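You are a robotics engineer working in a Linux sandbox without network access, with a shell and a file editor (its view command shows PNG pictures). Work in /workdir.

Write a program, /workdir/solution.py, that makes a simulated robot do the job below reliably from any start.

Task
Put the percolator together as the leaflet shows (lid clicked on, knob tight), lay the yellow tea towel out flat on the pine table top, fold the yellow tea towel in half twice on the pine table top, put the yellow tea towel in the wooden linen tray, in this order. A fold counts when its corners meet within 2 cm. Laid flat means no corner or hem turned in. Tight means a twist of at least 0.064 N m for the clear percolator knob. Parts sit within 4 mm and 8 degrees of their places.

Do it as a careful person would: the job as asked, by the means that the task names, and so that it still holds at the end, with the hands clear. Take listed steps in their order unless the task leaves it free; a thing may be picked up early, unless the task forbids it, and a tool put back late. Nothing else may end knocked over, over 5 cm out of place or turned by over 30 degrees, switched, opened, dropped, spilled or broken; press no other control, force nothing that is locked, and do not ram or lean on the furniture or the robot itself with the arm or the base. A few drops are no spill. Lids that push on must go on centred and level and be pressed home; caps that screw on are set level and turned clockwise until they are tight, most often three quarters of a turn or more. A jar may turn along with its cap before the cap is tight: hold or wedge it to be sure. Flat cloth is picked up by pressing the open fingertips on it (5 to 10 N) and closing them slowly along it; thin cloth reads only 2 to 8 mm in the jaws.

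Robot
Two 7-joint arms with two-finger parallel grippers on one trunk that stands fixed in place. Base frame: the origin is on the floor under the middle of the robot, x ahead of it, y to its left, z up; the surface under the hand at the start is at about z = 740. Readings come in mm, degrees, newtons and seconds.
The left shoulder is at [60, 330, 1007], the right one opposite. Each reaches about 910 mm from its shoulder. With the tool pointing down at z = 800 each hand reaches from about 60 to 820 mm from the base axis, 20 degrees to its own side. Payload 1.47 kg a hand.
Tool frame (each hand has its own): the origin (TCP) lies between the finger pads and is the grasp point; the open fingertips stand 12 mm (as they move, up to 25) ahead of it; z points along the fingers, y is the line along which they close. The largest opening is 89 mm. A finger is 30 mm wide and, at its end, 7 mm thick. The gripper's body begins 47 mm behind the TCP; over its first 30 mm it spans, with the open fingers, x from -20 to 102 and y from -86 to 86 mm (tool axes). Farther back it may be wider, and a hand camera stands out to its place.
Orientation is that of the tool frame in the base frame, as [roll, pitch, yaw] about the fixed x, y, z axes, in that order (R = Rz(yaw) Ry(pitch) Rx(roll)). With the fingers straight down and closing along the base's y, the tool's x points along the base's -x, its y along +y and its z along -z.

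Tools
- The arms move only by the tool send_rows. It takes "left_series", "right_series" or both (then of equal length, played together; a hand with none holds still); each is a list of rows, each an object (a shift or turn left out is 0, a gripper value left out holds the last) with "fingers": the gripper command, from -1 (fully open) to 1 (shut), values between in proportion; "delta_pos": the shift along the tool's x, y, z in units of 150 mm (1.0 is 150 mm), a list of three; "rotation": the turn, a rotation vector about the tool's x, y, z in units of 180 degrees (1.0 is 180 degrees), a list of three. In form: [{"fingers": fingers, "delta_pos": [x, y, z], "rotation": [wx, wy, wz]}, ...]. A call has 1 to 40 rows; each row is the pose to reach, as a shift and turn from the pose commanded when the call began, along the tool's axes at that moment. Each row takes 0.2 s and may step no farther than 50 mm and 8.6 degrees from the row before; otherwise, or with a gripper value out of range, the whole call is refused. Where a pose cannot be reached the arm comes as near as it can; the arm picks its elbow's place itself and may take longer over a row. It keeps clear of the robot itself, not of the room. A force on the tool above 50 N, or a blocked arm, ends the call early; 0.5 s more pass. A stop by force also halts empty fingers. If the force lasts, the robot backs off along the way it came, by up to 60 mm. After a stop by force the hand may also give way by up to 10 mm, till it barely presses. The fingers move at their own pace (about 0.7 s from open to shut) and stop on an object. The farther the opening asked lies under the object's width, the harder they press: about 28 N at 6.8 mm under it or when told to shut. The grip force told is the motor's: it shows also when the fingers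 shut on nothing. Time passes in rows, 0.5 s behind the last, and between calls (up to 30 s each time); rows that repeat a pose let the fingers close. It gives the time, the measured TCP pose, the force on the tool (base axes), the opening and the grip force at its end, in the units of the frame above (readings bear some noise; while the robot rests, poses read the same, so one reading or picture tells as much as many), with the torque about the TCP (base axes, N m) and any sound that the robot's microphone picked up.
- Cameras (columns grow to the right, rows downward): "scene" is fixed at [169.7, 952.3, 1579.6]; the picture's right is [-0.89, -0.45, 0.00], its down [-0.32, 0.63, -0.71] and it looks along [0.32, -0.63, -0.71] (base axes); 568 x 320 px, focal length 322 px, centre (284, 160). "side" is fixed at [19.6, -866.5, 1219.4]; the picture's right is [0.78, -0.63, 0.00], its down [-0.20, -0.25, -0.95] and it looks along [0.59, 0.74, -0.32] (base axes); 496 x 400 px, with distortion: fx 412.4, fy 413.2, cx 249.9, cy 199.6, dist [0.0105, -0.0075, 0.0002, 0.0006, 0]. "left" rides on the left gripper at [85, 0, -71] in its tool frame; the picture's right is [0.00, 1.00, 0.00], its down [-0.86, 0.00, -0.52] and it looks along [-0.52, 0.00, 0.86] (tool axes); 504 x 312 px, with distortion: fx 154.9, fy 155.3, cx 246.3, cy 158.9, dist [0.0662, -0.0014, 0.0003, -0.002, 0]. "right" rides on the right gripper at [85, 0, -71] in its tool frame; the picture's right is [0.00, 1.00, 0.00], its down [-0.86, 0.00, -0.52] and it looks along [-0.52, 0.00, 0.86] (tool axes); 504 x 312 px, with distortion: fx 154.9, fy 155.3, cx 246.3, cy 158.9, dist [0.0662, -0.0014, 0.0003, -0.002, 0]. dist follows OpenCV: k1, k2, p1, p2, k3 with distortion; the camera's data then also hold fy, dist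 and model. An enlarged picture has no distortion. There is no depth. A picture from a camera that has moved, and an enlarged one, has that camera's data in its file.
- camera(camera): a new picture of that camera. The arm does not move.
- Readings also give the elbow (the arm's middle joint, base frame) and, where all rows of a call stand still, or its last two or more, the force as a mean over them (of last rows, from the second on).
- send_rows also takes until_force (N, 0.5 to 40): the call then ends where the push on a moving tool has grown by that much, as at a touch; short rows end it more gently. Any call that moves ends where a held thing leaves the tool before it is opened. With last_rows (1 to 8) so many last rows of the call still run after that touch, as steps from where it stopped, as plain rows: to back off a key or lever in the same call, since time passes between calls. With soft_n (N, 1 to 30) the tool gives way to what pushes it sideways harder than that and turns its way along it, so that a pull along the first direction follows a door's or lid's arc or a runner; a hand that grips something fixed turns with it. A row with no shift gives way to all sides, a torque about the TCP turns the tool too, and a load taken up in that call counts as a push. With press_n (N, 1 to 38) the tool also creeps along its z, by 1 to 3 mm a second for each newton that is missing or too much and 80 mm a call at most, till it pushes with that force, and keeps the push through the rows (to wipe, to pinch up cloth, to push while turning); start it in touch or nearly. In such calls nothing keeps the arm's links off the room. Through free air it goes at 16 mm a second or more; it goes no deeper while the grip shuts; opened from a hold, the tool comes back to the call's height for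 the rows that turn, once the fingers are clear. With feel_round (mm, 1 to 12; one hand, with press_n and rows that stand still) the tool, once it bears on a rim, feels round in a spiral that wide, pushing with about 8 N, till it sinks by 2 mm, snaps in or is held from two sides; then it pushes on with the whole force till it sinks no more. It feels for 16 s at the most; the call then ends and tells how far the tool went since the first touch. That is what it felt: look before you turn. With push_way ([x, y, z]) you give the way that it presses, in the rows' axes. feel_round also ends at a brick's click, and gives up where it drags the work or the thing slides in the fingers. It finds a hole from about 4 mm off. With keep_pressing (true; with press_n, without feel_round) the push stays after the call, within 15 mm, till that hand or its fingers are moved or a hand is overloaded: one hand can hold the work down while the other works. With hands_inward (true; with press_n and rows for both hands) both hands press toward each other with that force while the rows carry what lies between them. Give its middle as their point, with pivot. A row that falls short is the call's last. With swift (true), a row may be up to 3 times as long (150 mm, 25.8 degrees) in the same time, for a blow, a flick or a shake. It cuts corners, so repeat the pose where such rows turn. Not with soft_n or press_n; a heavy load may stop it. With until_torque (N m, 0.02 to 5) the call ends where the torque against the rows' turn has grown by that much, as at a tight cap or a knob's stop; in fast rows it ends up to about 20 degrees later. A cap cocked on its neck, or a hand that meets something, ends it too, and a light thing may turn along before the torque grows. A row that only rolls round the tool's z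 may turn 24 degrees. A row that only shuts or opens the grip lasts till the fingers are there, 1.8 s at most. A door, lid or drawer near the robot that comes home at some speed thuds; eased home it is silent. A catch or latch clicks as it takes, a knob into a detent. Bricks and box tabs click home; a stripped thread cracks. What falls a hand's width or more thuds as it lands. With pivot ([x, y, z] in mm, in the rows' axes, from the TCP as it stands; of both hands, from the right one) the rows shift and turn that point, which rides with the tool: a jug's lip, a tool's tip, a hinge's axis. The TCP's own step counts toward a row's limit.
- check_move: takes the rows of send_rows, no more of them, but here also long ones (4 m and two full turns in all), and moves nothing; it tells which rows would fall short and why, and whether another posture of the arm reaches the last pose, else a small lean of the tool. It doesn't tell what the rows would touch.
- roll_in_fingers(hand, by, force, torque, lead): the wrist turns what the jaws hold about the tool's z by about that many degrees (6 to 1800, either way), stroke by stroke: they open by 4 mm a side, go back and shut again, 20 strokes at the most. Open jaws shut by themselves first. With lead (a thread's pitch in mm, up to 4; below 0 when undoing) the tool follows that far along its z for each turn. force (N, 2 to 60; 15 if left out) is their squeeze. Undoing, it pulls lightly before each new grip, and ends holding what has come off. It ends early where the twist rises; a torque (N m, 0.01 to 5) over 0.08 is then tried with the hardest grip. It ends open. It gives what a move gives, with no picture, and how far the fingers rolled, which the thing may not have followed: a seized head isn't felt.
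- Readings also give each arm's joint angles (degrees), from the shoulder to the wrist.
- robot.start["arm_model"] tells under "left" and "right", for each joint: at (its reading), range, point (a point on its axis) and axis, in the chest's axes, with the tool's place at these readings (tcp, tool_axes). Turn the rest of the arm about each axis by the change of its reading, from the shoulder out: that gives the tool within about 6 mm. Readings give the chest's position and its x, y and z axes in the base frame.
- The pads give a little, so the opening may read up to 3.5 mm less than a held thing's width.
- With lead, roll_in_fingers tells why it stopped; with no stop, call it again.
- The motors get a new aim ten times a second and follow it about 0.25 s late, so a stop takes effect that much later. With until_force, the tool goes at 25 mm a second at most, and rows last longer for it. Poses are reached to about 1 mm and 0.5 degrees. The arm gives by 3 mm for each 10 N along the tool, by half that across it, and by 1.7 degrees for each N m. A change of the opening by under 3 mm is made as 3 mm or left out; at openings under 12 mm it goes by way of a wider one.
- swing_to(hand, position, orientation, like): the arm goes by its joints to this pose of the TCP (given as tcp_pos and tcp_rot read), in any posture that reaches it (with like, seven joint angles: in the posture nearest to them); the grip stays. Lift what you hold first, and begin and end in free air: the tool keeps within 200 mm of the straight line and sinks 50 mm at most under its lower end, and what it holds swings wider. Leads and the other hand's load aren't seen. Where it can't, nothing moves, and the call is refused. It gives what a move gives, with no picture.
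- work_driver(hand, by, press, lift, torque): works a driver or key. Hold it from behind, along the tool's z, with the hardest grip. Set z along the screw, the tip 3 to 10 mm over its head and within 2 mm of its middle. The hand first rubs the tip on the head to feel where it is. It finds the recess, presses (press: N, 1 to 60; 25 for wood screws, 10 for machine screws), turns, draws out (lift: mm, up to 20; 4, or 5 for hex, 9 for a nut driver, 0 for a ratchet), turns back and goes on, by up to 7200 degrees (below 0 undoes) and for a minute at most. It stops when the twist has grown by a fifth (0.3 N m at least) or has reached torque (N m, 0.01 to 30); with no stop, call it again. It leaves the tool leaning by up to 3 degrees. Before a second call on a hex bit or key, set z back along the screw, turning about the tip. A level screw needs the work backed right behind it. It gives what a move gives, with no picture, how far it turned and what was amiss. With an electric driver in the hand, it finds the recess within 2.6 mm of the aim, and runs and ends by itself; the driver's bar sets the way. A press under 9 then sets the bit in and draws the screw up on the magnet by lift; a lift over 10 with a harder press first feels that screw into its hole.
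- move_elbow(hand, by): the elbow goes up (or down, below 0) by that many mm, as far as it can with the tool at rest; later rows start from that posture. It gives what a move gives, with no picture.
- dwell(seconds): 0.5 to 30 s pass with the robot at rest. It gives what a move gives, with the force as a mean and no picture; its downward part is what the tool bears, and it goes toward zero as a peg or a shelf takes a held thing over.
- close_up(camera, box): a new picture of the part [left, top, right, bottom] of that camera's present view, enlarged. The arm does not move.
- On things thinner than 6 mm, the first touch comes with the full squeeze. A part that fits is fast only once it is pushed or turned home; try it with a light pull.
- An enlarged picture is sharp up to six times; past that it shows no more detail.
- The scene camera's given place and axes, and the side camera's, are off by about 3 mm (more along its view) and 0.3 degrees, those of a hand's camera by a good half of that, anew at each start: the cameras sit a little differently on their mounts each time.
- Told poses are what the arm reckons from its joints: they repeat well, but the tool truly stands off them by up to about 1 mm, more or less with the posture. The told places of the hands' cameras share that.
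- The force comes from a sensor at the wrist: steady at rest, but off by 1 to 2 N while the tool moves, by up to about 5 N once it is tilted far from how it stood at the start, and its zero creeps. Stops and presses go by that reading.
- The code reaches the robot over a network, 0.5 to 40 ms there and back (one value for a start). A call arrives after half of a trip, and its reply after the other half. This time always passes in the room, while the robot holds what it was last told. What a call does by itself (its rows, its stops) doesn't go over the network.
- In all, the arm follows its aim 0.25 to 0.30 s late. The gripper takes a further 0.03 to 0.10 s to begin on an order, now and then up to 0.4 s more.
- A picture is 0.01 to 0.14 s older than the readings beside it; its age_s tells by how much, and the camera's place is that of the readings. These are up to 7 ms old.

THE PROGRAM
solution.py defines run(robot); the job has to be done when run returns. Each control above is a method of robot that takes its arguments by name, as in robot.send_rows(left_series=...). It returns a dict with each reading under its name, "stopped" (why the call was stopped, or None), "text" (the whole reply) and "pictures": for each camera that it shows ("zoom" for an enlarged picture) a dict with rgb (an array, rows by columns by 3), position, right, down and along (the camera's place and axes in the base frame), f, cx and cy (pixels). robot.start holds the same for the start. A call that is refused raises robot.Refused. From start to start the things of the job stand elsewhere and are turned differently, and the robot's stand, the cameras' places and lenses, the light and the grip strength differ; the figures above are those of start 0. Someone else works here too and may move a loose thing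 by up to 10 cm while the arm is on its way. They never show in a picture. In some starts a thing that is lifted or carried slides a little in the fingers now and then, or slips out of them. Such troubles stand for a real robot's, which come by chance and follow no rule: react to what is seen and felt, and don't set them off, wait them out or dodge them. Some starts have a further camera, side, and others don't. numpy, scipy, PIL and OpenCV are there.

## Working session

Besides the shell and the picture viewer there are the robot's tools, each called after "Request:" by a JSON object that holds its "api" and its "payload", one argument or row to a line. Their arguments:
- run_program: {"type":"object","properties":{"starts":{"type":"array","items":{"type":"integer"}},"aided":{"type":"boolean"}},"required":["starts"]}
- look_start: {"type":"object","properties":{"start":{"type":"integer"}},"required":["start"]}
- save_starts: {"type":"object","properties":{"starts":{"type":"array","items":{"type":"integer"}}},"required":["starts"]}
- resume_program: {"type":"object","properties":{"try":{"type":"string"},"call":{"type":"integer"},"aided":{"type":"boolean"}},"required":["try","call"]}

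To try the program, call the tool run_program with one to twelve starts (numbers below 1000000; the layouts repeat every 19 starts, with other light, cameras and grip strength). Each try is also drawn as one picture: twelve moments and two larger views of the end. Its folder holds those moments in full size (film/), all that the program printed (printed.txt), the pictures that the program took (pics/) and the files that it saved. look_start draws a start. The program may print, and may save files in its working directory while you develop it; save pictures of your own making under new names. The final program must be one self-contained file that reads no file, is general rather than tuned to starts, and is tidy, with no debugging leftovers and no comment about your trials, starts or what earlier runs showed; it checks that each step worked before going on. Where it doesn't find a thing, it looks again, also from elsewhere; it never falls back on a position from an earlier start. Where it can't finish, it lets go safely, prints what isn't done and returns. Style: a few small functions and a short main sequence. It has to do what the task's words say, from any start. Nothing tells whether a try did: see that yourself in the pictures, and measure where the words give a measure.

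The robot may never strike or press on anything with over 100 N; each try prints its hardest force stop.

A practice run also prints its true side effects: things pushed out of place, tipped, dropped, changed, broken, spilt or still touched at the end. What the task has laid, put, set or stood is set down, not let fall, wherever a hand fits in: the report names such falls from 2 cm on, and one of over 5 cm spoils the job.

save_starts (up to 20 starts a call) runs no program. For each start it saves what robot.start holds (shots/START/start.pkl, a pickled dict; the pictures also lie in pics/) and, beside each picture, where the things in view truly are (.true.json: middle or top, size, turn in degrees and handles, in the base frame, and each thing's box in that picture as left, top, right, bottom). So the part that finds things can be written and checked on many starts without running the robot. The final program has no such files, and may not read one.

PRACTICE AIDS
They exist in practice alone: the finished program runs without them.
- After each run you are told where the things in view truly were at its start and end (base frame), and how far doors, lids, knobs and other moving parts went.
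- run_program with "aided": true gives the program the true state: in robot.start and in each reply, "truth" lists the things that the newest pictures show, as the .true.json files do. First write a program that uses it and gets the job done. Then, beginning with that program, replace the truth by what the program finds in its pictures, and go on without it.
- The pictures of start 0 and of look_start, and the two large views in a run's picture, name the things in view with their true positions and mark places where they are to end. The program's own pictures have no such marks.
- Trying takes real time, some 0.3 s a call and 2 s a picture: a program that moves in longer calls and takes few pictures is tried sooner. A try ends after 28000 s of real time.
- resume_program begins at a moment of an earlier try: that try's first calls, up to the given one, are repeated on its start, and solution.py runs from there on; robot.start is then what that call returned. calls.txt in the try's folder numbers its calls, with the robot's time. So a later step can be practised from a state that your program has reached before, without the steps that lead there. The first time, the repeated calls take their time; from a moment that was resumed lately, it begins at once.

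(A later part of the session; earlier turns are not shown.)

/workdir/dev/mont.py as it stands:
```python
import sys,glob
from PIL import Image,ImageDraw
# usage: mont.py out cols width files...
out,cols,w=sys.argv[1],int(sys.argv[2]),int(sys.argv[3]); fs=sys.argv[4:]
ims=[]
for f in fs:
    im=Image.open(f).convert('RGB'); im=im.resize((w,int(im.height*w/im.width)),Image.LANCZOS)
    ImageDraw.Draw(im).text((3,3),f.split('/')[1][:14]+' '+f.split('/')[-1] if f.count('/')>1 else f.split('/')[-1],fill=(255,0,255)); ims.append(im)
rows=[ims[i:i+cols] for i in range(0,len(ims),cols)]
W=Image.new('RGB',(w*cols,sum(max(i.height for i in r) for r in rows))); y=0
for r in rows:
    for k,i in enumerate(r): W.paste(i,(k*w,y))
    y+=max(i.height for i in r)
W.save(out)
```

```bash
cd /workdir && cat dev/p0_head.py dev/p1_arms.py
```

```text
"""Assemble the percolator, then spread, fold and put away the tea towel."""
import collections
import itertools

import cv2
import numpy as np
from scipy import ndimage
from scipy.optimize import least_squares
from scipy.spatial.transform import Rotation

HANDS = ("left", "right")
SIDE = {"left": 1.0, "right": -1.0}
OPEN = 89.0
TABLE = 740.0


class Failed(Exception):
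    """A step could not be done."""


def unit(v):
    v = np.asarray(v, float)
    return v / np.linalg.norm(v)


def norm(v):
    return float(np.linalg.norm(v))


def heading(v):
    return float(np.degrees(np.arctan2(v[1], v[0])))


def toward(angle):
    return np.array([np.cos(np.radians(angle)), np.sin(np.radians(angle))])


def wrap(angle, period=360.0):
    return (angle + period / 2) % period - period / 2


# ---------------------------------------------------------------- moving the arms

def pose(xy, z, yaw, lean=(0.0, 0.0)):
    """A hand pose: place, turn about the vertical, and the way the fingers lean (degrees).

    At yaw 0 the fingers close along y and the camera is on the robot's side."""
    return np.array([xy[0], xy[1], z, yaw, lean[0], lean[1]], float)


def axes_of(p):
    lean = Rotation.from_rotvec([p[5], -p[4], 0.0], degrees=True)
    return (lean * Rotation.from_euler("z", p[3], degrees=True)).as_matrix() @ np.diag([-1.0, 1.0, -1.0])


def raised(p, dz):
    return p + [0, 0, dz, 0, 0, 0]


def shifted(p, xy):
    return p + [xy[0], xy[1], 0, 0, 0, 0]


def turned(p, angle):
    return p + [0, 0, 0, angle, 0, 0]


def fingertip(gap):
    """How far the fingertips stand ahead of the TCP at this opening."""
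    return 25.0 - 13.0 * ((gap - 10.0) / 79.0) ** 2


class Arms:
    """The robot's controls, with poses in the base frame."""

    def __init__(self, robot):
        self.robot = robot
        self.now = robot.dwell(seconds=0.5)
        self.shoulder = {h: np.array(self.now["chest position"][:2]) + [60.0, 330.0 * SIDE[h]] for h in HANDS}
        self.aim = {h: self.pose(h) for h in HANDS}
        self.camera_shift = {h: np.zeros(3) for h in HANDS}

    def axes(self, hand):
        return Rotation.from_euler("xyz", self.now[hand + "_tcp_rot"], degrees=True).as_matrix()

    def place(self, hand):
        return np.array(self.now[hand + "_tcp_pos"], float)

    def gap(self, hand):
        return self.now[hand + "_finger_gap"]

    def force(self, hand):
        return np.array(self.now[hand + "_contact_force"], float)

    def wrist(self, hand, xy, yaw):
        """The last joint's angle that this yaw takes with the elbow up."""
        return SIDE[hand] * (yaw - heading(np.asarray(xy[:2]) - self.shoulder[hand])) - 180.0

    def yaw_for(self, hand, xy, wrist):
        return SIDE[hand] * (wrist - self.wrist(hand, xy, 0.0))

    def easy_yaw(self, hand, xy, yaw, period=360.0, wrist=0.0):
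        """The yaw, give or take whole periods, that leaves the last joint nearest to `wrist`."""
        return yaw - SIDE[hand] * period * round((self.wrist(hand, xy, yaw) - wrist) / period)

    def pose(self, hand):
        axes, place = self.axes(hand), self.place(hand)
        flat = axes[:2, 2]
        lean = flat / max(norm(flat), 1e-9) * np.degrees(np.arctan2(norm(flat), -axes[2, 2]))
        yaw = heading(Rotation.from_rotvec([-lean[1], lean[0], 0], degrees=True).apply(-axes[:, 0]))
        return pose(place, place[2], self.easy_yaw(hand, place, yaw, wrist=self.now[hand + "_joint angles"][6]), lean)

    def call(self, control, hands, goals=None, **arguments):
        """Use a control, and keep track of the poses that the next rows will start from."""
        self.now = getattr(self.robot, control)(**arguments)
        if self.now["stopped"] and "as was ask" not in self.now["stopped"] and "torque" not in self.now["stopped"]: say(self, 'STOP ' + control)  #DBG
        for hand in hands:
            found = self.pose(hand)
            goal = goals[hand] if goals and not self.now["stopped"] else found
            self.aim[hand] = goal + 0.3 * (found - goal) if norm(found - goal) < 2.0 else found
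        return self.now["stopped"]

    def rows(self, hand, poses, gaps):
        place, axes = self.aim[hand][:3], axes_of(self.aim[hand])
        rows = []
        for p, gap in zip(poses, gaps):
            row = {"delta_pos": (axes.T @ (p[:3] - place) / 150.0).tolist(),
                   "rotation": (Rotation.from_matrix(axes.T @ axes_of(p)).as_rotvec() / np.pi).tolist()}
            if gap is not None:
                row["fingers"] = float(np.clip(1.0 - 2.0 * gap / OPEN, -1.0, 1.0))
            rows.append(row)
        return rows

    def trace(self, ways, speed, spin):
        """Cut each hand's way points into rows that the hands play together."""
        last = {h: self.aim[h] for h in ways}
        out = {h: [] for h in ways}
        for goals in zip(*ways.values()):
            steps = [g - last[h] for h, g in zip(ways, goals)]
            seconds = max(max(norm(s[:3]) / speed, (abs(s[3]) + norm(s[4:])) / spin) for s in steps)
            count = max(1, int(np.ceil(seconds / 0.2)))
            for h, s in zip(ways, steps):
                out[h] += [last[h] + s * k / count for k in range(1, count + 1)]
                last[h] = last[h] + s
        return {h: poses + poses[-1:] for h, poses in out.items()}

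    def move(self, ways, speed=220.0, gap=None, spin=40.0, **options):
        """Take one or both hands through their way points; returns why it stopped, or None."""
        poses = self.trace({h: np.atleast_2d(w) for h, w in ways.items()}, speed, spin)
        total = len(next(iter(poses.values())))
        size = int(np.ceil(total / np.ceil(total / 40)))
        for first in range(0, total, size):
            part = {h: p[first:first + size] for h, p in poses.items()}
            series = {h + "_series": self.rows(h, p, [gap] * size) for h, p in part.items()}
            if self.call("send_rows", part, {h: p[-1] for h, p in part.items()}, **series, **options):
                return self.now["stopped"]
            if any(norm(self.place(h) - p[-1][:3]) > 15 for h, p in part.items()):
                log('SHORT', [(h[0], self.place(h).astype(int), p[-1].astype(int)) for h, p in part.items()], [str(v)[8:90] for k, v in self.now.items() if 'reach' in k])  #DBG
                return "out of reach"
        return None

    def travel(self, goals, height, **options):
        """Go up to a safe height, across, and down to the goals."""
        def lifted(p):
            return raised(p, max(0.0, height - p[2]))
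        return self.move({h: [lifted(self.aim[h]), lifted(goal), goal] for h, goal in goals.items()}, **options)

    def fingers(self, hands, gaps, **options):
        gaps = np.atleast_1d(gaps)
        series = {h + "_series": self.rows(h, [self.aim[h]] * len(gaps), gaps) for h in hands}
        return self.call("send_rows", hands, None if options else self.aim, **series, **options)

    def work_fingers(self, strokes, press):
        """Open or shut slowly while pressing down; a stroke is (first gap, last gap, the hand's shift meanwhile)."""
        count = max(1, int(max(abs(last - first) for first, last, _ in strokes.values()) / 5))
        shares = np.clip(np.arange(count + 4) / count, 0, 1)
        series = {}
        for hand, (first, last, shift) in strokes.items():
            gaps = first + (last - first) * np.r_[0, shares[:-1]]
            series[hand + "_series"] = self.rows(hand, [shifted(self.aim[hand], share * shift) for share in shares],
                                                 np.where(gaps < 13, 0.0, gaps))
        return self.call("send_rows", strokes, **series, press_n=press)

    def swing(self, hand, goal):
        """Go by the joints, and arrive with the elbow up."""
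        reach = heading(goal[:2] - self.shoulder[hand]) * -SIDE[hand]
        like = [reach, 5.0, 0.0, 105.0, 0.0, 75.0, float(np.clip(self.wrist(hand, goal, goal[3]), -170, 170))]
        turn = Rotation.from_matrix(axes_of(goal)).as_euler("xyz", degrees=True)
        self.call("swing_to", [hand], {hand: goal}, hand=hand, position=goal[:3].tolist(), orientation=turn.tolist(),
                  like=like)

    def wait(self, seconds):
        self.call("dwell", [], seconds=seconds)

    def picture(self, hand, points=None):
        """The hand camera's picture, or the part of it that shows these points, enlarged."""
        shift = self.axes(hand) @ self.camera_shift[hand]
        whole = View(self.robot.camera(camera=hand)["pictures"][hand], shift)
        if points is None:
            return whole
        return View(self.robot.close_up(camera=hand, box=whole.box_round(points))["pictures"]["zoom"], shift)
```

```bash
cd /workdir && cat dev/p6_towel.py
```

```text
# ---------------------------------------------------------------- handling the towel

Spot = collections.namedtuple("Spot", "pose gap shift")


def level_spot(point, yaw, gap):
    return Spot(pose(point, TABLE + fingertip(gap), yaw), gap, np.zeros(2))


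def top_spot(tip):
    """A grip of the top layer alone, a little way in from a pointed place."""
    return level_spot(tip.point + 48 * toward(tip.inward), tip.inward + 90, 44.0)


def edge_spot(point, inward, bite, thickness=1.3):
    """A grip of an edge: one finger holds the cloth down, the other comes along the table and scoops it up."""
    gap, way = bite + 7.0, toward(inward)
    tilt = thickness / (gap + 7)
    middle = point + (bite - gap / 2 - tilt * fingertip(gap)) * way
    return Spot(pose(middle, TABLE + fingertip(gap), inward + 90, np.degrees(tilt) * way), gap, (gap / 2 - 1) * way)


def tip_spot(sight, tip, inward):
    """A grip of a pointed place: of a flat corner by the hem that lies across `inward`, else across the point."""
    if sight.squareness(tip) > 0.4:
        swing = 45.0 if wrap(inward - tip.inward) > 0 else -45.0
        return edge_spot(tip.point + 17 * toward(tip.inward - swing), tip.inward + swing, BITE)
    middle = tip.point + 24 * toward(tip.inward)
    steps = np.arange(-40.0, 41.0)
    across = toward(tip.inward + 90)
    covered = steps[sight.at(sight.mask, middle + steps[:, None] * across)]
    low, high = (covered.min(), covered.max()) if len(covered) else (0.0, 0.0)
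    return level_spot(middle + (low + high) / 2 * across, tip.inward, float(np.clip(high - low + 8, 46, 70)))


class Towel:
    """Both hands' work on the towel, within the clear part of the table from `low` to `high`."""

    def __init__(self, arms, low, high):
        self.arms, self.low, self.high = arms, np.array(low, float), np.array(high, float)
        self.mid = np.array([self.low[0] + 200.0, self.high[1] - 270.0])
        self.near_hem = max(self.low[0] + 15.0, min(self.high[0] - 372.0, 290.0))
        self.level_yaw, self.tried, self.hem_helps = {}, [], True

    def usable(self, hand, xy, yaw):
        """The nearest yaw that the wrist can take there."""
        return self.arms.yaw_for(hand, xy, np.clip(self.arms.wrist(hand, xy, yaw), -165.0, 165.0))

    def sight(self, low, high):
        plan = Plan([self.arms.picture("left", patch(low, high, TABLE))], low, high, TABLE + 2)
        return Sight(plan, (plan.xy > self.low + 2).all(-1) & (plan.xy[..., 0] < self.high[0] - 2))

    def look(self, across=0.0, closely=True):
        xy = np.array([self.mid[0] + 10.0, max(self.mid[1] + across, -40.0)])
        self.arms.travel({"left": pose(xy, TABLE + 380, self.usable("left", xy, 0.0), (-8, 0))}, TABLE + 260, gap=OPEN)
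        sight = self.sight(self.low - [10, 20], self.high + [10, 60])
        if closely:
            sight = self.sight(np.floor(sight.outline.min(0) - 40), np.ceil(sight.outline.max(0) + 40))
        draw(self, sight)  #DBG
        return sight

    def cramp(self, hand, spot):
        """By how much the hand at this spot would be short of room or of reach."""
        place, ahead, across = spot.pose[:2], toward(spot.pose[3]), toward(spot.pose[3] + 90)
        fingers = np.array([place + a * ahead + b * across * (spot.gap / 2 + 7) for a in (-15, 15) for b in (-1, 1)])
        body = np.array([place + a * ahead + b * across for a in (-102, 20) for b in (-70, 70)])
        radius = norm(place - self.arms.shoulder[hand])
        return max(0.0, self.low[1] + 25 - fingers[:, 1].min(), fingers[:, 1].max() - self.high[1] - 10,
                   self.low[0] + 5 - place[0], fingers[:, 0].max() - self.high[0] + 3,
                   *(body.max(0) - self.high - [40, 70]), radius - 675, 195 - radius,
                   abs(self.arms.wrist(hand, place, spot.pose[3])) - 168)

    def facing(self, hand, spot, span):
        """The spot, turned so that the wrist can later point the cloth's `span` at the other hand."""
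        turn = wrap(-90.0 * SIDE[hand] - span)
        best = min((spot._replace(pose=turned(spot.pose, 180.0 * k)) for k in range(-4, 5)),
                   key=lambda s: 50 * self.cramp(hand, s) + abs(SIDE[hand] * (s.pose[3] + turn) - 60.0))
        self.level_yaw[hand] = best.pose[3] + turn
        return best

    def touch_down(self, spots, press):
        """Set the fingertips on their spots."""
        arms = self.arms
        mark(spots)  #DBG
        if arms.travel({h: raised(s.pose, 70) for h, s in spots.items()}, TABLE + 200):
            raise Failed("the towel is out of reach")
        for hand, spot in spots.items():
            arms.fingers([hand], spot.gap)
        arms.move({h: raised(s.pose, 45) for h, s in spots.items()}, speed=100)
        arms.move({h: raised(s.pose, 2) for h, s in spots.items()}, speed=25, until_force=press)
        series = {h + "_series": arms.rows(h, [arms.aim[h]] * 4, [None] * 4) for h in spots}
        arms.call("send_rows", spots, **series, press_n=press)
        if max(arms.place(h)[2] - s.pose[2] for h, s in spots.items()) > 22:
            raise Failed("something is in the way of the fingers")

    def pinch(self, spots):
        arms = self.arms
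        self.tried += [spot.pose[:2] for spot in spots.values()]
        self.touch_down(spots, 7)
        gaps = {h: s.gap for h, s in spots.items()}
        for _ in range(8):
            if not arms.work_fingers({h: (gaps[h], 0.0, s.shift * gaps[h] / s.gap) for h, s in spots.items()}, 7):
                break
            gaps = {h: arms.gap(h) for h in spots}
        say(arms, 'shut', *spots)  #DBG
        self.carry({h: raised(arms.aim[h], 20) for h in spots}, speed=60)
        if min(arms.gap(h) for h in spots) < 1.3:
            raise Failed("the grip of the towel is too slight")

    def holds(self, hand):
        return 0.8 < self.arms.gap(hand) < 18

    def carry(self, ways, speed=130.0):
        if self.arms.move(ways, speed=speed):
            raise Failed("the towel could not be carried on")
        if not all(self.holds(h) for h in ways):
            raise Failed("the towel is not in the hand")

    def smooth_out(self, way, apart=np.zeros(2)):
        """Let go, and stroke the pinched-up ends out along this way without touching what lies flat."""
        arms = self.arms
        arms.fingers(HANDS, 21.0)
        ends = {h: shifted(arms.aim[h], 42 * way) for h in HANDS}
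        arms.move({h: [end, shifted(raised(end, 70), SIDE[h] * apart)] for h, end in ends.items()}, speed=80)

    def let_go(self):
        """Set down whatever the hands hold, in the middle of the clear part."""
        arms = self.arms
        holding = sorted((h for h in HANDS if self.holds(h)), key=lambda h: arms.aim[h][2])
        for hand in sorted(HANDS, key=lambda h: holding.index(h) if h in holding else -1):
            place = arms.aim[hand]
            if hand in holding and place[2] > TABLE + 70:
                xy = self.mid + [60, 150 * SIDE[hand]]
                yaw = self.usable(hand, xy, place[3])
                arms.move({hand: [pose(xy - [60, 40 * SIDE[hand]], place[2], yaw), pose(xy, TABLE + 45, yaw)]}, speed=150)
            arms.fingers([hand], max(50.0, arms.gap(hand)))
            arms.move({hand: raised(arms.aim[hand], 60)})
            park(arms, hand)

    # ---- spreading

    def trail(self):
        """Let the towel hang from the right hand, then draw it over the table: its lowest corner comes last."""
        arms = self.arms

        def at(across, height, lean):
            xy = self.mid + [0, across]
            return pose(xy, TABLE + height, self.usable("right", xy, -30.0), lean * unit(xy - arms.shoulder["right"]))

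        self.carry({"right": [raised(arms.aim["right"], 120), at(190, 570, 55)]}, speed=200)
        arms.wait(1.0)
        self.carry({"right": [at(170, 520, 48), at(-130, 270, 0), at(-250, 230, 0)]})

    def abreast(self, x, height, width, lean=0.0):
        """Poses for the hands side by side."""
        places = {h: np.array([x, self.mid[1] + SIDE[h] * width / 2]) for h in HANDS}
        return {h: pose(xy, TABLE + height, self.usable(h, xy, self.level_yaw[h]), (lean, 0)) for h, xy in places.items()}

    def carry_abreast(self, *stations):
        way = [self.abreast(*station) for station in stations]
        self.carry({h: [poses[h] for poses in way] for h in HANDS})

    def stretch(self, most):
        """Lift the towel between the hands and draw it taut; returns how far apart they get."""
        arms, x = self.arms, self.low[0] + 170.0
        width = min(norm(arms.place("left") - arms.place("right")), 280.0)
        self.carry({h: raised(arms.aim[h], max(0.0, TABLE + 120 - arms.aim[h][2])) for h in HANDS})
        self.carry_abreast((x, 400, width))
        arms.move(self.abreast(x, 400, most), speed=25, until_force=2.0)
        width = norm(arms.place("left") - arms.place("right"))
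        log('WIDTH', round(width), arms.gap('left'), arms.gap('right'), arms.force('left'), [round(arms.aim[h][3]) for h in HANDS])  #DBG
        return width

    def lay(self, width, length):
        """Draw the hanging towel over the table's front edge, and down flat behind it."""
        edge, end = self.low[0], self.near_hem + length
        self.carry_abreast((edge - 15, 380, width, -22), (edge - 15, length - 28, width, -22), (edge + 140, 130, width),
                           (end - 40, 50, width), (end, 31, width))
        self.smooth_out(toward(0))

    def hem_spots(self, sight):
        """Grips for the ends of the likeliest long hem that the hands can get at, if there is one."""
        for score, left, right, inward in sight.long_hems():
            spots = {hand: self.facing(hand, tip_spot(sight, tip, inward), heading(other.point - tip.point))
                     for hand, tip, other in (("left", left, right), ("right", right, left))}
            log('HEM', round(score, 2), [(round(s.gap), round(self.cramp(h, s))) for h, s in spots.items()]) if score > 0.55 else 0  #DBG
            if score > 0.55 and max(self.cramp(h, s) for h, s in spots.items()) < 6:
                return spots
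        return None

    def first_spot(self, sight):
        """Where to take the towel to let it hang: best by one of its own corners."""
        middle = sight.outline.mean(0)
        choices = [(-9.0, level_spot(middle, 0.0, 60.0), 0.0)]
        for tip in sight.tips:
            worth = sight.squareness(tip) + norm(tip.point - middle) / 100
            choices += [(worth, tip_spot(sight, tip, tip.inward + turn), tip.inward) for turn in (-45, 45)]
            choices += [(worth - (0.5 if self.hem_helps else -0.5), top_spot(tip), tip.inward)]

        def promise(choice):
            spot = self.facing("right", *choice[1:])
            used = sum(norm(spot.pose[:2] - earlier) < 30 for earlier in self.tried[-3:])
            return choice[0] - 2 * used - self.cramp("right", spot) - 10 * bool(self.cramp("right", spot))

        return self.facing("right", *max(choices, key=promise)[1:])

    def lay_by_diagonal(self, sight):
        """Hang the towel from a tip, take the corner that trails, and lay it down from these two."""
        arms = self.arms
        park(arms, "left")
        self.pinch({"right": self.first_spot(sight)})
        self.trail()
        sight = self.look(110, closely=False)
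        tip = max(sight.tips, key=lambda t: t.point[1])
        log('TRAIL', round(tip.point[1] - arms.place("right")[1]), round(sight.squareness(tip), 1))  #DBG
        spot = self.facing("left", tip_spot(sight, tip, tip.inward + 45 * np.sign(wrap(-90 - tip.inward))), tip.inward)
        if tip.point[1] < arms.place("right")[1] + 270 or self.cramp("left", spot):
            park(arms, "left")
            down = shifted(raised(arms.aim["right"], -180), (0, 10))
            arms.move({"right": down}, speed=130)
            raise Failed("the towel trails too short")
        self.pinch({"left": spot})
        self.lay(self.stretch(500.0) - 20, 260)

    def spread(self, sight):
        spots = self.hem_spots(sight) if self.hem_helps else None
        if spots:
            self.pinch(spots)
            self.lay(self.stretch(LONG) - 6, SHORT - BITE)
        else:
            self.lay_by_diagonal(sight)
        return bool(spots)

    # ---- folding

    def fold_toward(self, sight):
        """Bring the far hem onto the near one."""
        near_left, near_right, far_right, far_left = sight.corners
        across = unit(far_right - far_left)
        starts = {"left": far_left + 17 * across, "right": far_right - 17 * across}
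        ends = {"left": near_left + 17 * across, "right": near_right - 17 * across}
        way = unit(near_left + near_right - far_left - far_right)
        spots = {h: self.facing(h, edge_spot(starts[h], heading(way), BITE), -90 * SIDE[h]) for h in HANDS}
        self.pinch(spots)

        def at(hand, run, height, lean):
            place = starts[hand] + run / SHORT * (ends[hand] - starts[hand])
            return pose(place - 25 * np.radians(lean) * way, TABLE + 25 + height, spots[hand].pose[3], lean * way)

        stations = ((BITE + 34, 36, 0), (SHORT / 2, SHORT / 2 - BITE - 5, 0), (SHORT - BITE - 31, 38, 15), (SHORT - BITE + F1, 9, 15))
        self.carry({h: [at(h, *station) for station in stations] for h in HANDS}, speed=80)
        self.smooth_out(way)

    def fold_across(self, sight):
        """Bring the left end onto the right one, with one hand behind the other."""
        def stand(end, way, run, height):
            """The left hand at the loose corners and the right one at the crease, leaning apart."""
            back = toward(heading(way) + 90)
            return {h: pose(end + run * way + inset * back, TABLE + 25 + height, heading(back) + yaw, lean * back)
                    for h, inset, yaw, lean in (("left", IN[0], 0, IN[2]), ("right", IN[1], -180, -IN[3]))}

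        def carry(*stands):
            self.carry({h: [s[h] for s in stands] for h in HANDS}, speed=80)

        near_left, end, _, far_left = sight.corners
        way, bite, side = unit(end - near_left), BITE2, unit(far_left - near_left)
        spots = {}
        for hand, p in stand(near_left, way, 0, 0).items():
            spot = edge_spot(near_left + norm(p[:2] - near_left) * side, heading(way), bite, 1.0)
            spots[hand] = spot._replace(pose=np.r_[spot.pose[:3], p[3], spot.pose[4:] + p[4:]])
        self.arms.travel({"left": pose((300, 330), TABLE + 260, 0)}, TABLE + 260)
        self.pinch(spots)
        drag = max(0.0, -190 - end[1])
        carry(stand(near_left, way, 125, 115), stand(near_left, way, LONG / 2 - 95 - drag - min(drag, 40), 150),
              stand(near_left, way, LONG / 2 - drag, LONG / 2 - bite - 10))
        below = self.arms.place("left")[1] - 50
        sight = self.sight(np.array([self.low[0], below - 260]), np.array([self.near_hem + 260, below]))
        draw(self, sight); corners = sight.corners  #DBG
        end, way = corners[1], unit(corners[1] - corners[0])
        carry(stand(end, way, -bite - 45, 50), stand(end, way, F2 - bite, 15))
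        self.smooth_out(way, 10 * toward(heading(way) - 90))
        self.arms.move({h: shifted(raised(self.arms.aim[h], 100), (0, 150 * SIDE[h])) for h in HANDS})

    def put_in(self, sight, middle, yaw):
        """Take the folded towel by its spine, draw it over the tray's far wall and down inside."""
        arms, bite = self.arms, 80.0
        near_left, near_right, far_right, far_left = sight.corners
        spine, way = (near_left + far_left) / 2, unit(near_right + far_right - near_left - far_left)
        spot = edge_spot(spine, heading(way), bite, 5.0)
        spot = spot._replace(pose=turned(spot.pose, -180), shift=spot.shift + BIAS * way)
        park(arms, "left")
        self.pinch({"right": spot})
        length, back = 165.0, toward(yaw + 180)

        def at(run, height):
            return pose(middle + (run - 136.5) * back, TABLE + 31 + height, yaw - 90)

        lifted = [pose(spine + run * way, TABLE + height, spot.pose[3]) for run, height in ((110, 155), (150, 245))]
        self.carry({"right": lifted + [at(-50, 220)]})
        towel_truth(arms, 'right')  #DBG
        self.carry({"right": [at(-50, length), at(30, length - 10), at(100, 120), at(length - 15, 70),
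                              at(length + 12, 35), at(length + 26, 15)]}, speed=80)
        arms.fingers(["right"], [0, 0, 0], press_n=4)
        arms.work_fingers({"right": (10.0, 76.0, 23 * back)}, 4)
        arms.move({"right": raised(arms.aim["right"], 120)}, speed=100)
```

```bash
cd /workdir && cat dev/tw.py dev/e34.py dev/e36.py dev/dbg.py
```

```text
_N = [0]; _LAST = []
def mark(spots):
    if not _LAST: return
    im, px, f = _LAST
    for s in spots.values():
        for k in (-1, 1):
            c = s.pose[:2] + k * (s.gap / 2 + 3) * toward(s.pose[3] + 90); cv2.line(im, px(c - 15 * toward(s.pose[3])), px(c + 15 * toward(s.pose[3])), (0, 0, 0), 4)
    cv2.imwrite(f, im[::-1, ::-1, ::-1])
def towel_truth(arms, *cams):
    for c in cams:
        try: arms.robot.camera(camera=c)
        except Exception: continue
    return true_corners(arms)
def true_corners(arms):
    for t in arms.robot.seen:
        if t['name'] == 'yellow tea towel':
            log('   true', np.array(t['own_corners']).astype(int).tolist(), 'open', t['lies_open'], 'top', t['top_z']); return np.array(t['own_corners'])
def draw(tw, S, tag=''):
    plan = S.plan; c = true_corners(tw.arms) if hasattr(tw.arms.robot, 'seen') else None
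    _N[0] += 1
    np.savez_compressed(f'q{_N[0]:02d}_{tag}.npz', rgb=plan.rgb, seen=plan.seen, low=plan.low, zone=np.r_[tw.low, tw.high], true=c if c is not None else np.zeros(0))
    im = plan.rgb.copy()
    q = np.clip(((S.outline - plan.low) / plan.cell).round().astype(int), 0, np.array(im.shape[:2]) - 1); im[q[:, 0], q[:, 1]] = (0, 0, 255)
    px = lambda w: tuple(int(k) for k in ((w[:2] - plan.low) / plan.cell)[::-1])
    for t in S.tips: cv2.line(im, px(t.point), px(t.point + 30 * toward(t.inward)), (255, 0, 0), 2)
    for k in ([] if c is None else c): cv2.circle(im, px(k), 6, (0, 120, 0) if k[2] < 748 else (255, 0, 255), 2)
    hems = S.long_hems(); cv2.polylines(im, [np.array([px(k) for k in S.corners])], True, (255, 0, 255), 1)
    for h in hems[:1]: cv2.line(im, px(h[1].point), px(h[2].point), (0, 255, 255) if h[0] > 0.7 else (90, 90, 90), 2)
    cv2.imwrite(f'p{_N[0]:02d}_{tag}.png', im[::-1, ::-1, ::-1]); _LAST[:] = [im, px, f'p{_N[0]:02d}_{tag}.png']
    log(f'LOOK{_N[0]}', tag, 'area', round(S.mask.sum() / LONG / SHORT, 3), 'hems', [round(h[0], 2) for h in hems[:3]])
def true_zone(a, robot, move=True):
    pc = Percolator(a); a.swing('left', pc.upright((400, 330), TABLE + 440)); persist(pc.calibrate)
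    T = {t['name']: t for t in robot.start['truth']}
    a.swing('left', pose((380, 330), 1080, 45)); a.swing('right', pose((380, -330), 1080, -45))
    T.update(truth(robot, 'right', 'left'))
    a.move({'right': pose((430, -50), 1100, -20)}); T.update(truth(robot, 'right'))
    x0 = T['pine table top']['top'][0] - 405
    D = T['draining tray']; ang = np.radians(D['yaw'] + 90)
    left = min(D['centre'][1] - 135 * np.cos(ang) - 105 * abs(np.sin(ang)), T['percolator pot']['centre'][1] - 145)
    width = min(590, left - (T['pine table top']['top'][1] - 497 - 190 + 225))
    L = T['linen box']; c = np.array(L['top'][:2]); ang = L['yaw'] + 90
    g = c + toward(ang - 90) * 109.5
    yaw = a.easy_yaw('right', g, ang, 180, wrist=0)
    if move:
        a.travel({'right': pose(g, 785, yaw)}, 900, gap=45); a.fingers(['right'], 0)
        a.move({'right': pose([x0 + 180, left - width - 222], 786, yaw - ang)}, speed=100); a.fingers(['right'], 45); a.move({'right': raised(a.aim['right'], 120)})
    F = T['percolator leaflet']; c = np.array(F['centre'][:2]); foot = c[0] - 96.5; ang = F['yaw'] + 90
    front = foot - 210 * abs(np.sin(np.radians(ang))); want = x0 + 15 + 375
    if front < want and move:
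        goal = min(foot + 40, max(want, foot + 3))
        def at(x, zz): return {h: pose((x, c[1] - 30 + 110 * SIDE[h]), zz, 20 * SIDE[h]) for h in HANDS}
        x = foot - 140 * abs(np.sin(np.radians(ang))) - 30
        a.travel(at(x, 772), 950, gap=0); a.move(at(goal - 13, 772), speed=50); a.move(at(goal - 30, 950))
        front = goal
    tw = Towel(a, (x0, left - width), (front, left)); log('zone', tw.low, tw.high); tw.tray = np.array([x0 + 180, left - width - 112.5])
    return tw
def jaws(a, h, tag, r=38):
    v = a.picture(h, cube(a.place(h) - [0, 0, 25], r) * [1, 1, 1]); _N[0] += 1
    cv2.imwrite(f'j{_N[0]:02d}_{tag}.png', v.rgb[..., ::-1])
def near_look(tw, h, xy, tag, half=90):
    a = tw.arms; low, high = np.array(xy[:2]) - half, np.array(xy[:2]) + half
    plan = Plan([a.picture(h, patch(low, high, TABLE))], low, high, TABLE + 1, 0.5); c = true_corners(a); _N[0] += 1
    cv2.imwrite(f'j{_N[0]:02d}_{tag}.png', plan.rgb[::-1, ::-1, ::-1]); return c
def rect(S):
    box = cv2.boxPoints(cv2.minAreaRect(S.outline.astype(np.float32)))
    box = box[np.argsort(box[:, 0])]
    near, far = [p[np.argsort(-p[:, 1])] for p in (box[:2], box[2:])]
    def snap(p):
        t = min(S.tips, key=lambda t: norm(t.point - p)); return t.point if norm(t.point - p) < 25 else p
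    return np.array([snap(p) for p in (*near, *far)])   # near left, near right, far left, far right
def side(a, xy, tag, r=150):
    for cam in ('side', 'scene'):
        try: v = View(a.robot.camera(camera=cam)['pictures'][cam], 0)
        except Exception: continue
        _N[0] += 1; cv2.imwrite(f'j{_N[0]:02d}_{tag}.png', a.robot.close_up(camera=cam, box=v.box_round(cube(xy, r)))['pictures']['zoom']['rgb'][..., ::-1])
def room_truth(a, front, right, drainer):
    a.robot.camera(camera='left'); T = {t['name']: t for t in a.robot.seen}; o = []
    if 'pine table top' in T: t = T['pine table top']['top']; o += [front - t[0] + 405, right - t[1] + 497]
    log('ROOM', *[round(k) for k in o], drainer)
def probe(a, tag, *hands, r=45):
    for c in ('scene', 'side', 'right', 'left'):
        try: a.robot.camera(camera=c)
        except Exception: continue
        t = [t for t in a.robot.seen if t['name'] == 'yellow tea towel']
        if t: break
    log('P', tag.ljust(7), ' '.join(','.join(str(int(k)) for k in p).ljust(13) for p in t[0]['own_corners']) if t else '', '|', *[f"{h[0]} {','.join(str(int(k)) for k in a.place(h))} g{a.gap(h):.1f} F{a.force(h)[2]:.0f} T{a.now[h + '_ft_torque'][0]:.2f},{a.now[h + '_ft_torque'][1]:.2f}" for h in hands])
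    for h in hands: jaws(a, h, tag + '_' + h[0], r)
BITE = 38.0; GAP = 48.0
def pair(centre, height, angle, span, tilt=0.0):
    u = toward(angle)
    return {h: pose(centre + SIDE[h] * u * span / 2, TABLE + height, angle - (h == 'right') * 180, (tilt, 0)) for h in HANDS}
def go(self, *stands, speed=110):
    self.carry({h: [s[h] for s in stands] for h in HANDS}, speed=speed)
def drape(self, sight):
    a = self.arms
    near_left, near_right, far_right, far_left = sight.corners
    near, far = (near_left + near_right) / 2, (far_left + far_right) / 2
    centre, span, angle = (near + far) / 2, norm(far - near) - 38, heading(far - near) + 180
    self.pinch({h: Spot(p, GAP, np.zeros(2)) for h, p in pair(centre, fingertip(GAP), angle, span).items()}); probe(a, 'lift', *HANDS)
    span -= 2; edge, y = self.low[0], min(self.high[1] - 185, -20)
    go(self, pair(centre, 260, angle, span), pair(np.array([edge + 190, y]), 260, 135, span), pair(np.array([edge + 120, y]), 260, 90, span)); probe(a, 'hang')
    go(self, pair(np.array([edge - 35, y]), 260, 90, span, -20)); a.wait(1); probe(a, 'out')
    go(self, pair(np.array([edge - 35, y]), 190, 90, span, -20), speed=80)
    end = 290 + 196
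    go(self, *[pair(np.array([x, y]), z, 90, span) for x, z in ((edge + 30, 180), (edge + 130, 100), (end - 40, 50), (end, 31))]); probe(a, 'laid', *HANDS)
    m1 = a.aim['left'][:2].copy(); c = np.array([end, y])
    a.fingers(['left'], 24); jaws(a, 'left', 'open', 40); a.move({'left': raised(a.aim['left'], 40)}, speed=60); jaws(a, 'left', 'up', 60); side(a, np.r_[m1, 750], 'm1', 35); park(a, 'left')
    way = [pose(c + r * toward(-90 - k), TABLE + z, -90 - k) for k, r, z in ((15, 150, 60), (45, 140, 85), (90, 135, 95), (135, 138, 85), (165, 145, 65))]
    self.carry({'right': way[:3]}, speed=90); side(a, np.r_[c - [80, 0], 770], 'mid', 170)
    self.carry({'right': way[3:] + [pose(m1 - [4, 0], TABLE + 50, -270), pose(m1 - [4, 0], TABLE + 37, -270)]}, speed=90); probe(a, 'set', 'right')
    a.fingers(['right'], 24); jaws(a, 'right', 'open', 40); a.move({'right': raised(a.aim['right'], 40)}, speed=60); jaws(a, 'right', 'up', 60); side(a, np.r_[m1, 750], 'm2', 35); park(a, 'right')
    log('M', m1, c)
def run(robot):
    a = Arms(Spy(robot)); a.camera_shift['left'] = np.array([-2., -0.8, 1.8]); tw = Towel(a, (214, -458), (632, 132))
    S = tw.look(); park(a, 'left'); drape(tw, S); S = tw.look(); log(S.corners.ravel()); near_look(tw, 'left', S.corners.mean(0), 'quarter', 170)
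BITE = 38.0
def by_creases(self, sight, bite, share):
    a = self.arms; h = 'right'
    loose, hem, c, m = sight.corners
    point = m + share * (c - m); out = toward(heading(c - m) + 90)
    def spot(thick):
        s = edge_spot(point, heading(-out), bite, thick); return s._replace(pose=turned(s.pose, a.easy_yaw(h, point, s.pose[3], 180, -60) - s.pose[3]))
    s = spot(10.0); a.travel({h: raised(s.pose, 45)}, TABLE + 200, gap=s.gap); a.wait(0.5); zero = np.array(a.now[h + '_ft_torque'])
    self.touch_down({h: s}, 7)
    for thick in (10, 8, 6.5, 5, 3.5, 2, 1):
        p = spot(thick).pose; p[2] = a.aim[h][2] - 0.5
        a.call('send_rows', [h], **{h + '_series': a.rows(h, [p] * 4, [None] * 4)}, press_n=7)
        arm = np.cross(np.r_[out, 0], [0, 0, 1]) @ (np.array(a.now[h + '_ft_torque']) - zero) * 1000 / a.force(h)[2]
        log('level', thick, round(arm), a.place(h), a.force(h))
        if arm < 8: break
    probe(a, 'down', h, r=60)
    a.work_fingers({h: (s.gap, 0.0, s.shift)}, 7); probe(a, 'shut', h, r=45)
    yaw = s.pose[3]; R = 220 - bite; foot = point - 220 * out
    def at(run, height): return pose(foot + run * out, TABLE + 25 + height, yaw)
    self.carry({h: at(R - 3, 25)}, speed=60); probe(a, 'lift', h, r=45); side(a, np.r_[point, 770], 'lift', 70)
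    self.carry({h: [at(R - 40, 100), at(R - 110, 170), at(40, 230)]}, speed=100); a.wait(1); probe(a, 'hang'); side(a, np.r_[foot + 40 * out, 870], 'hang', 120)
    self.carry({h: [at(-25, R + 5), at(25, R - 25), at(90, R - 70), at(R - 30, 55), at(R, 10)]}, speed=90); probe(a, 'laid')
    a.fingers([h], 24); a.move({h: [at(R + 50, 10), at(R + 50, 70)]}, speed=60); probe(a, 'up'); side(a, np.r_[point - 60 * out, 750], 'up', 100); park(a, h)
def side(a, xy, tag, r):
    v = View(a.robot.camera(camera='side')['pictures']['side'], 0)
    _N[0] += 1; cv2.imwrite(f'j{_N[0]:02d}_{tag}.png', a.robot.close_up(camera='side', box=v.box_round(cube(xy, r)))['pictures']['zoom']['rgb'][..., ::-1])
def run(robot):
    a = Arms(Spy(robot)); a.camera_shift['left'] = np.array([-2., -0.8, 1.8]); tw = Towel(a, (214, -458), (632, 132))
    S = tw.look()
    for bite in (44.0, 44.0):
        park(a, 'left'); by_creases(tw, S, bite, 0.42); S = tw.look(); log(S.corners.ravel()); near_look(tw, 'left', S.corners.mean(0), 'quarter', 170)
import time as _time, pickle as _pickle
np.set_printoptions(precision=1, suppress=True, linewidth=200)
_T0 = _time.time()
def log(*a):
    with open('log.txt', 'a') as f: print(f'[{_time.time()-_T0:5.0f}]', *a, file=f)
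def say(arms, tag, *hands):
    n = arms.now
    for h in hands or HANDS:
        log(tag, 't', n['t'], h[0], arms.pose(h), 'F', arms.force(h), 'gap', arms.gap(h), n[h + '_gripper_force'], 'q', np.array(n[h + '_joint angles']).round(0).astype(int), (n['stopped'] or '')[:90], *[f'{k[:25]}: {str(v)[:110]}' for k, v in n.items() if ('reach' in k and k.startswith(h)) or 'sound' in k or 'hear' in k])
_TRUTH = {}
def truth(robot, *cams):
    for c in cams:
        r = robot.camera(camera=c)
        for t in r.get('truth', []): _TRUTH[t['name']] = t
    return _TRUTH
def corners(robot, cam='scene'):
    _TRUTH.pop('yellow tea towel', None)
    for c in (cam, 'side', 'right', 'left'):
        t = truth(robot, c).get('yellow tea towel')
        if t: break
    log('towel', np.array(t['own_corners']).astype(int).tolist(), 'open', t['lies_open'], 'top', t['top_z'])
    return np.array(t['own_corners'])
def cube(c, r):
    return np.array(c, float) + np.array([[i, j, k] for i in (-1, 1) for j in (-1, 1) for k in (-1, 1)]) * r
def snap(arms, cam, c, r):
    try:
        v = View(arms.robot.camera(camera=cam)['pictures'][cam]); return arms.robot.close_up(camera=cam, box=v.box_round(cube(c, r)))
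    except Exception as e: log('snap', e)
class Spy:
    """Keeps the truth of the newest picture."""
    def __init__(self, robot): self._r = robot; self.seen = []
    def __getattr__(self, k):
        f = getattr(self._r, k)
        if k != 'camera': return f
        def g(**kw):
            r = f(**kw); self.seen = r.get('truth', []); return r
        return g
def knob_truth(a):
    T = truth(a.robot, 'left'); log('    ', [(k[-4:], T[k]['centre'], T[k]['yaw'], T[k]['tilt'], T[k]['foot_top_z'][0]) for k in ('clear percolator knob', 'percolator lid', 'percolator pot') if k in T])
```

```bash
cd /workdir && cat dev/p7_room.py dev/e21.py dev/v.py dev/r.py; cat bl.sh
```

```text
# ---------------------------------------------------------------- making room

TRAY_LENGTH, TRAY_WIDTH, TRAY_RIM = 285.0, 225.0, TABLE + 45.0


def rectangle(length, width):
    """A closed line that runs clockwise."""
    return np.array([[1, 1], [1, -1], [-1, -1], [-1, 1], [1, 1]]) * [length / 2, width / 2]


def placed(points, middle, yaw):
    return middle + points @ np.array([toward(yaw), toward(yaw + 90)])


def best_match(plan, tone, lines, yaws):
    """Where lines with the higher tone on their left suit the plan best: (score up to 1, middle, yaw)."""
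    slope = np.array(np.gradient(cv2.GaussianBlur(tone, (0, 0), 0.8)))
    slope *= morph(plan.seen, cv2.MORPH_ERODE, 3) / (np.hypot(*slope) + 0.03)
    edges = [edge for line in lines for edge in zip(line, line[1:])]
    points = np.concatenate([np.linspace(a, b, int(norm(b - a))) for a, b in edges]) / plan.cell
    normals = np.concatenate([[toward(heading(b - a) + 90)] * int(norm(b - a)) for a, b in edges])
    margin = int(np.linalg.norm(points, axis=1).max()) + 1
    found = []
    for yaw in yaws:
        stencil = np.zeros((2 * margin + 1, 2 * margin + 1, 2), np.float32)
        np.add.at(stencil, tuple(np.rint(placed(points, margin, yaw)).astype(int).T), placed(normals, 0, yaw) / len(points))
        scores = sum(cv2.filter2D(slope[k], -1, stencil[..., k], borderType=cv2.BORDER_CONSTANT) for k in (0, 1))
        found.append((scores.max(), plan.xy.reshape(-1, 2)[scores.argmax()], yaw))
    return max(found, key=lambda match: match[0])


def steepest(plan, axis):
    """Where the pine's warm colour sets in along x (axis 0) or y (axis 1)."""
    tone = lab_of(plan.rgb)[..., 1:].sum(-1)
    across = np.ma.median(np.ma.array(tone, mask=~plan.seen), axis=1 - axis).filled(np.nan)
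    rise = np.nan_to_num(ndimage.gaussian_filter1d(across, 1.5, order=1, mode="nearest"))
    if rise.max() < 1.2:
        raise Failed("the table's edge was not found")
    log('   edge', axis, round(rise.max(), 1))  #DBG
    return plan.low[axis] + plan.cell * rise.argmax()


def see_table(view):
    """The table's front and right edges, and the draining tray's right end."""
    front = steepest(Plan([view], (140, -350), (340, 150), TABLE, 2.0), 0) + 4
    right = steepest(Plan([view], (front + 420, -650), (front + 560, -300), TABLE, 2.0), 1)
    plan = Plan([view], (front, right + 200), (front + 400, 480), TABLE + 8, 2.0)
    _, red, yellow = np.moveaxis(lab_of(plan.rgb), -1, 0)
    teal = largest(morph((red < -7) & (yellow < 18), cv2.MORPH_OPEN, 3))
    if teal.sum() < 1500:
        raise Failed("the draining tray was not found")
    return front, right, plan.xy[teal][:, 1].min()


def see_leaflet(view):
    """The middle of the leaflet's foot, and how far its nearer end stands out before that."""
    plan = Plan([view], (480, -400), (800, 450), TABLE, 2.0)
    score, foot, yaw = best_match(plan, paleness(plan.rgb), [np.array([[0, 210], [0, -210]])], np.arange(-25.0, 25.0))
    log('   leaflet', round(score, 2), foot, yaw)  #DBG
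    if score < 0.4:
        raise Failed("the leaflet was not found")
    return foot, 210 * abs(toward(yaw)[1])


def see_tray(view, low, high):
    """The linen tray's rim is darker than the table, and the walls inside are darker again."""
    plan = Plan([view], low, high, TRAY_RIM, 2.0)
    lines = [rectangle(TRAY_LENGTH - less, TRAY_WIDTH - less) for less in (0, 12)]
    return best_match(plan, np.log(plan.rgb.mean(-1, dtype=np.float32) + 25), lines, np.arange(-45.0, 45.0))


def park(arms, *hands):
    goals = {h: pose((330, 450 * SIDE[h]), TABLE + 340, 70 * SIDE[h]) for h in hands}
    arms.travel(goals, TABLE + 260, gap=OPEN)
    for hand, goal in goals.items():
        arms.swing(hand, goal)


def survey(arms, see):
    """Look over the whole table, from one place after another till `see` finds what it seeks."""
    def look(stand):
        arms.travel({"left": pose(stand, TABLE + 400, 0, (-10, 0))}, TABLE + 260, gap=OPEN)
        return see(arms.picture("left", patch((140, -650), (780, 480), TABLE)))

    stands = itertools.cycle(((400, 0), (370, 90), (440, -40), (350, 20)))
    return persist(lambda: look(next(stands)))


def push_leaflet(arms, wanted):
    """Push the leaflet back a little with shut fingers if it stands nearer than wanted; returns where it then begins."""
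    def at(x, height):
        return {h: pose((x, foot[1] - 30 + 110 * SIDE[h]), TABLE + 32 + height, 20 * SIDE[h]) for h in HANDS}

    foot, slant = survey(arms, see_leaflet)
    if foot[0] - slant < wanted - 8:
        start, end = foot[0] - 0.7 * slant - 32, np.clip(wanted, foot[0], foot[0] + 38) - 3
        park(arms, "left")
        arms.travel(at(start, 55), TABLE + 210, gap=0)
        touched = arms.move(at(start, 0), speed=25, until_force=3)
        height = arms.place("left")[2] - TABLE - 27 if touched else 0.0
        arms.move(at(start, height))
        arms.move(at(end - 13 + 0.5 * height, height), speed=25, until_force=20)
        arms.move(at(end - 35, 180))
        park(arms, "left", "right")
        foot, slant = survey(arms, see_leaflet)
    return foot[0] - slant


class Tray:
    """The right hand's work on the linen tray."""

    def __init__(self, arms, near):
        self.arms, self.middle, self.yaw = arms, near, 0.0
        self.find()
        self.home = self.middle, self.yaw

    def find(self):
        """Measure its place from straight above; returns the picture."""
        for shift in ((0, 0), (0, 0), (0, 150), (0, 0), (60, -120), (0, 0)):
            near = self.middle + shift
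            out = unit(near - self.arms.shoulder["right"])
            self.arms.travel({"right": pose(near - 59 * out, TABLE + 310, heading(out) - 180, 18 * out)}, TABLE + 260, gap=OPEN)
            view = self.arms.picture("right", patch(near - 240, near + 240, TRAY_RIM))
            score, middle, yaw = see_tray(view, near - 260, near + 260)
            log('TRAY', round(score, 2), middle, yaw, *[np.r_[middle - t['centre'][:2], yaw - t['yaw'] - 90] for t in self.arms.robot.seen if 'linen tray' in t['name']])  #DBG
            if score > 0.33:
                self.middle, self.yaw = middle, yaw
                if norm(middle - near) < 45:
                    return view
        raise Failed("the linen tray was not found")

    def drag(self, middle, yaw):
        """Slide it by its right wall; returns whether the hand had hold of that."""
        arms = self.arms
        start, end = (pose(xy + (TRAY_WIDTH / 2 - 3) * toward(turn - 90), TRAY_RIM + 6, turn - 180)
                      for xy, turn in ((self.middle, self.yaw), (middle, yaw)))
        arms.travel({"right": raised(start, 32)}, TABLE + 200, gap=34)
        arms.move({"right": start}, speed=25, until_force=5)
        held = arms.place("right")[2] < start[2] + 6
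        if held:
            arms.fingers(["right"], 0)
            held = 2 < arms.gap("right") < 10
        say(arms, 'wall', 'right')  #DBG
        if held:
            arms.move({"right": end}, speed=80)
            self.middle = middle
        arms.fingers(["right"], 30)
        arms.move({"right": raised(arms.aim["right"], 60)}, speed=100)
        return held

    def slide(self, middle, yaw, first=False):
        """Bring it to this place. On the first slide, its home is where the hand truly took it from."""
        for _ in range(5):
            held = self.drag(middle, yaw)
            self.find()
            if first and not held:
                self.home = self.middle, self.yaw
            elif first and norm(self.middle - middle) > 25:
                self.home = self.home[0] + self.middle - middle, self.home[1]
            first = first and not held
            if norm(self.middle - middle) < 15 and abs(self.yaw - yaw) < 6:
                return
        raise Failed("the linen tray could not be slid to its place")


def make_room(arms, pot):
    """Slide the linen tray aside; returns it, and the corners of the part of the table that is then clear."""
    park(arms, "left", "right")
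    front, edge, drainer = survey(arms, see_table)
    room_truth(arms, front, edge, drainer)  #DBG
    left = min(drainer, pot[1] - 145)
    right = max(left - 590, edge + 42)
    near = survey(arms, lambda view: see_tray(view, (front - 30, edge - 100), (front + 520, drainer)))[1]
    park(arms, "left")
    tray = Tray(arms, near)
    tray.slide(np.array([front + 180, right - TRAY_WIDTH / 2]), 0.0, first=True)
    park(arms, "right")
    return tray, (front, right), (push_leaflet(arms, max(front + 15, 270) + 372), left)
def cloth(tw, rounds=9, stage=0):
    a = tw.arms
    park(a, 'right'); by_hem = False
    for _ in range(rounds):
        try:
            S = tw.look()
            if S.is_box(LONG, SHORT, 12): log('FOLD1'); stage = 1; tw.fold_toward(S)
            elif stage >= 1 and S.is_box(LONG, SHORT / 2 + 3, 18): log('FOLD2'); stage = 2; tw.fold_across(S)
            elif stage >= 2 and S.is_box(LONG / 2 + 3, SHORT / 2 + 3, 22):
                log('AWAY'); tray = tw.tray; tw.put_in(S, tray.middle, tray.yaw)
                tray.find(); near_look(tw, 'right', tray.middle, 'end', 160); log('DONE', a.now['t']); return
            else:
                tw.hem_helps = not (stage or by_hem and S.mask.sum() < 0.68 * LONG * SHORT)
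                stage, by_hem = 0, False
                by_hem = tw.spread(S)
        except Failed as trouble:
            log('TROUBLE', trouble); tw.let_go()
        park(a, 'right', 'left')
        if a.now['t'] > LIMIT: break
    tw.look()
F1 = 17.0; F2 = 16.0; BIAS = 3.0; BITE = 38.0; BITE2 = 42.0; LIMIT = 520; IN = (18, 151, 6, 6)
def run(robot):
    a = Arms(Spy(robot)); pc = Percolator(a); a.swing('left', pc.upright((400, 330), TABLE + 440)); persist(pc.calibrate)
    tray, low, high = make_room(a, pc.places['pot']); log('ZONE', np.r_[low, high], a.camera_shift['left'], a.now['t'])
    tw = Towel(a, low, high); tw.tray = tray
    if ROUNDS: cloth(tw, ROUNDS)
    park(a, 'left'); tray.find(); tray.slide(*tray.home); near_look(tw, 'right', tray.middle, 'home', 160); park(a, 'right')
ROUNDS = 10
#!/bin/bash
# bl.sh cols width : log + montage of the newest run
d=$(ls -d runs/* | tail -1); grep -vE "^\[ *[0-9]+\] (shut|   box|   true|LOOK|   seen)" $d/log.txt | cut -c9-170; ls $d/j*.png >/dev/null 2>&1 && python3 dev/mont.py m0.png ${1:-6} ${2:-260} $d/j*.png
```

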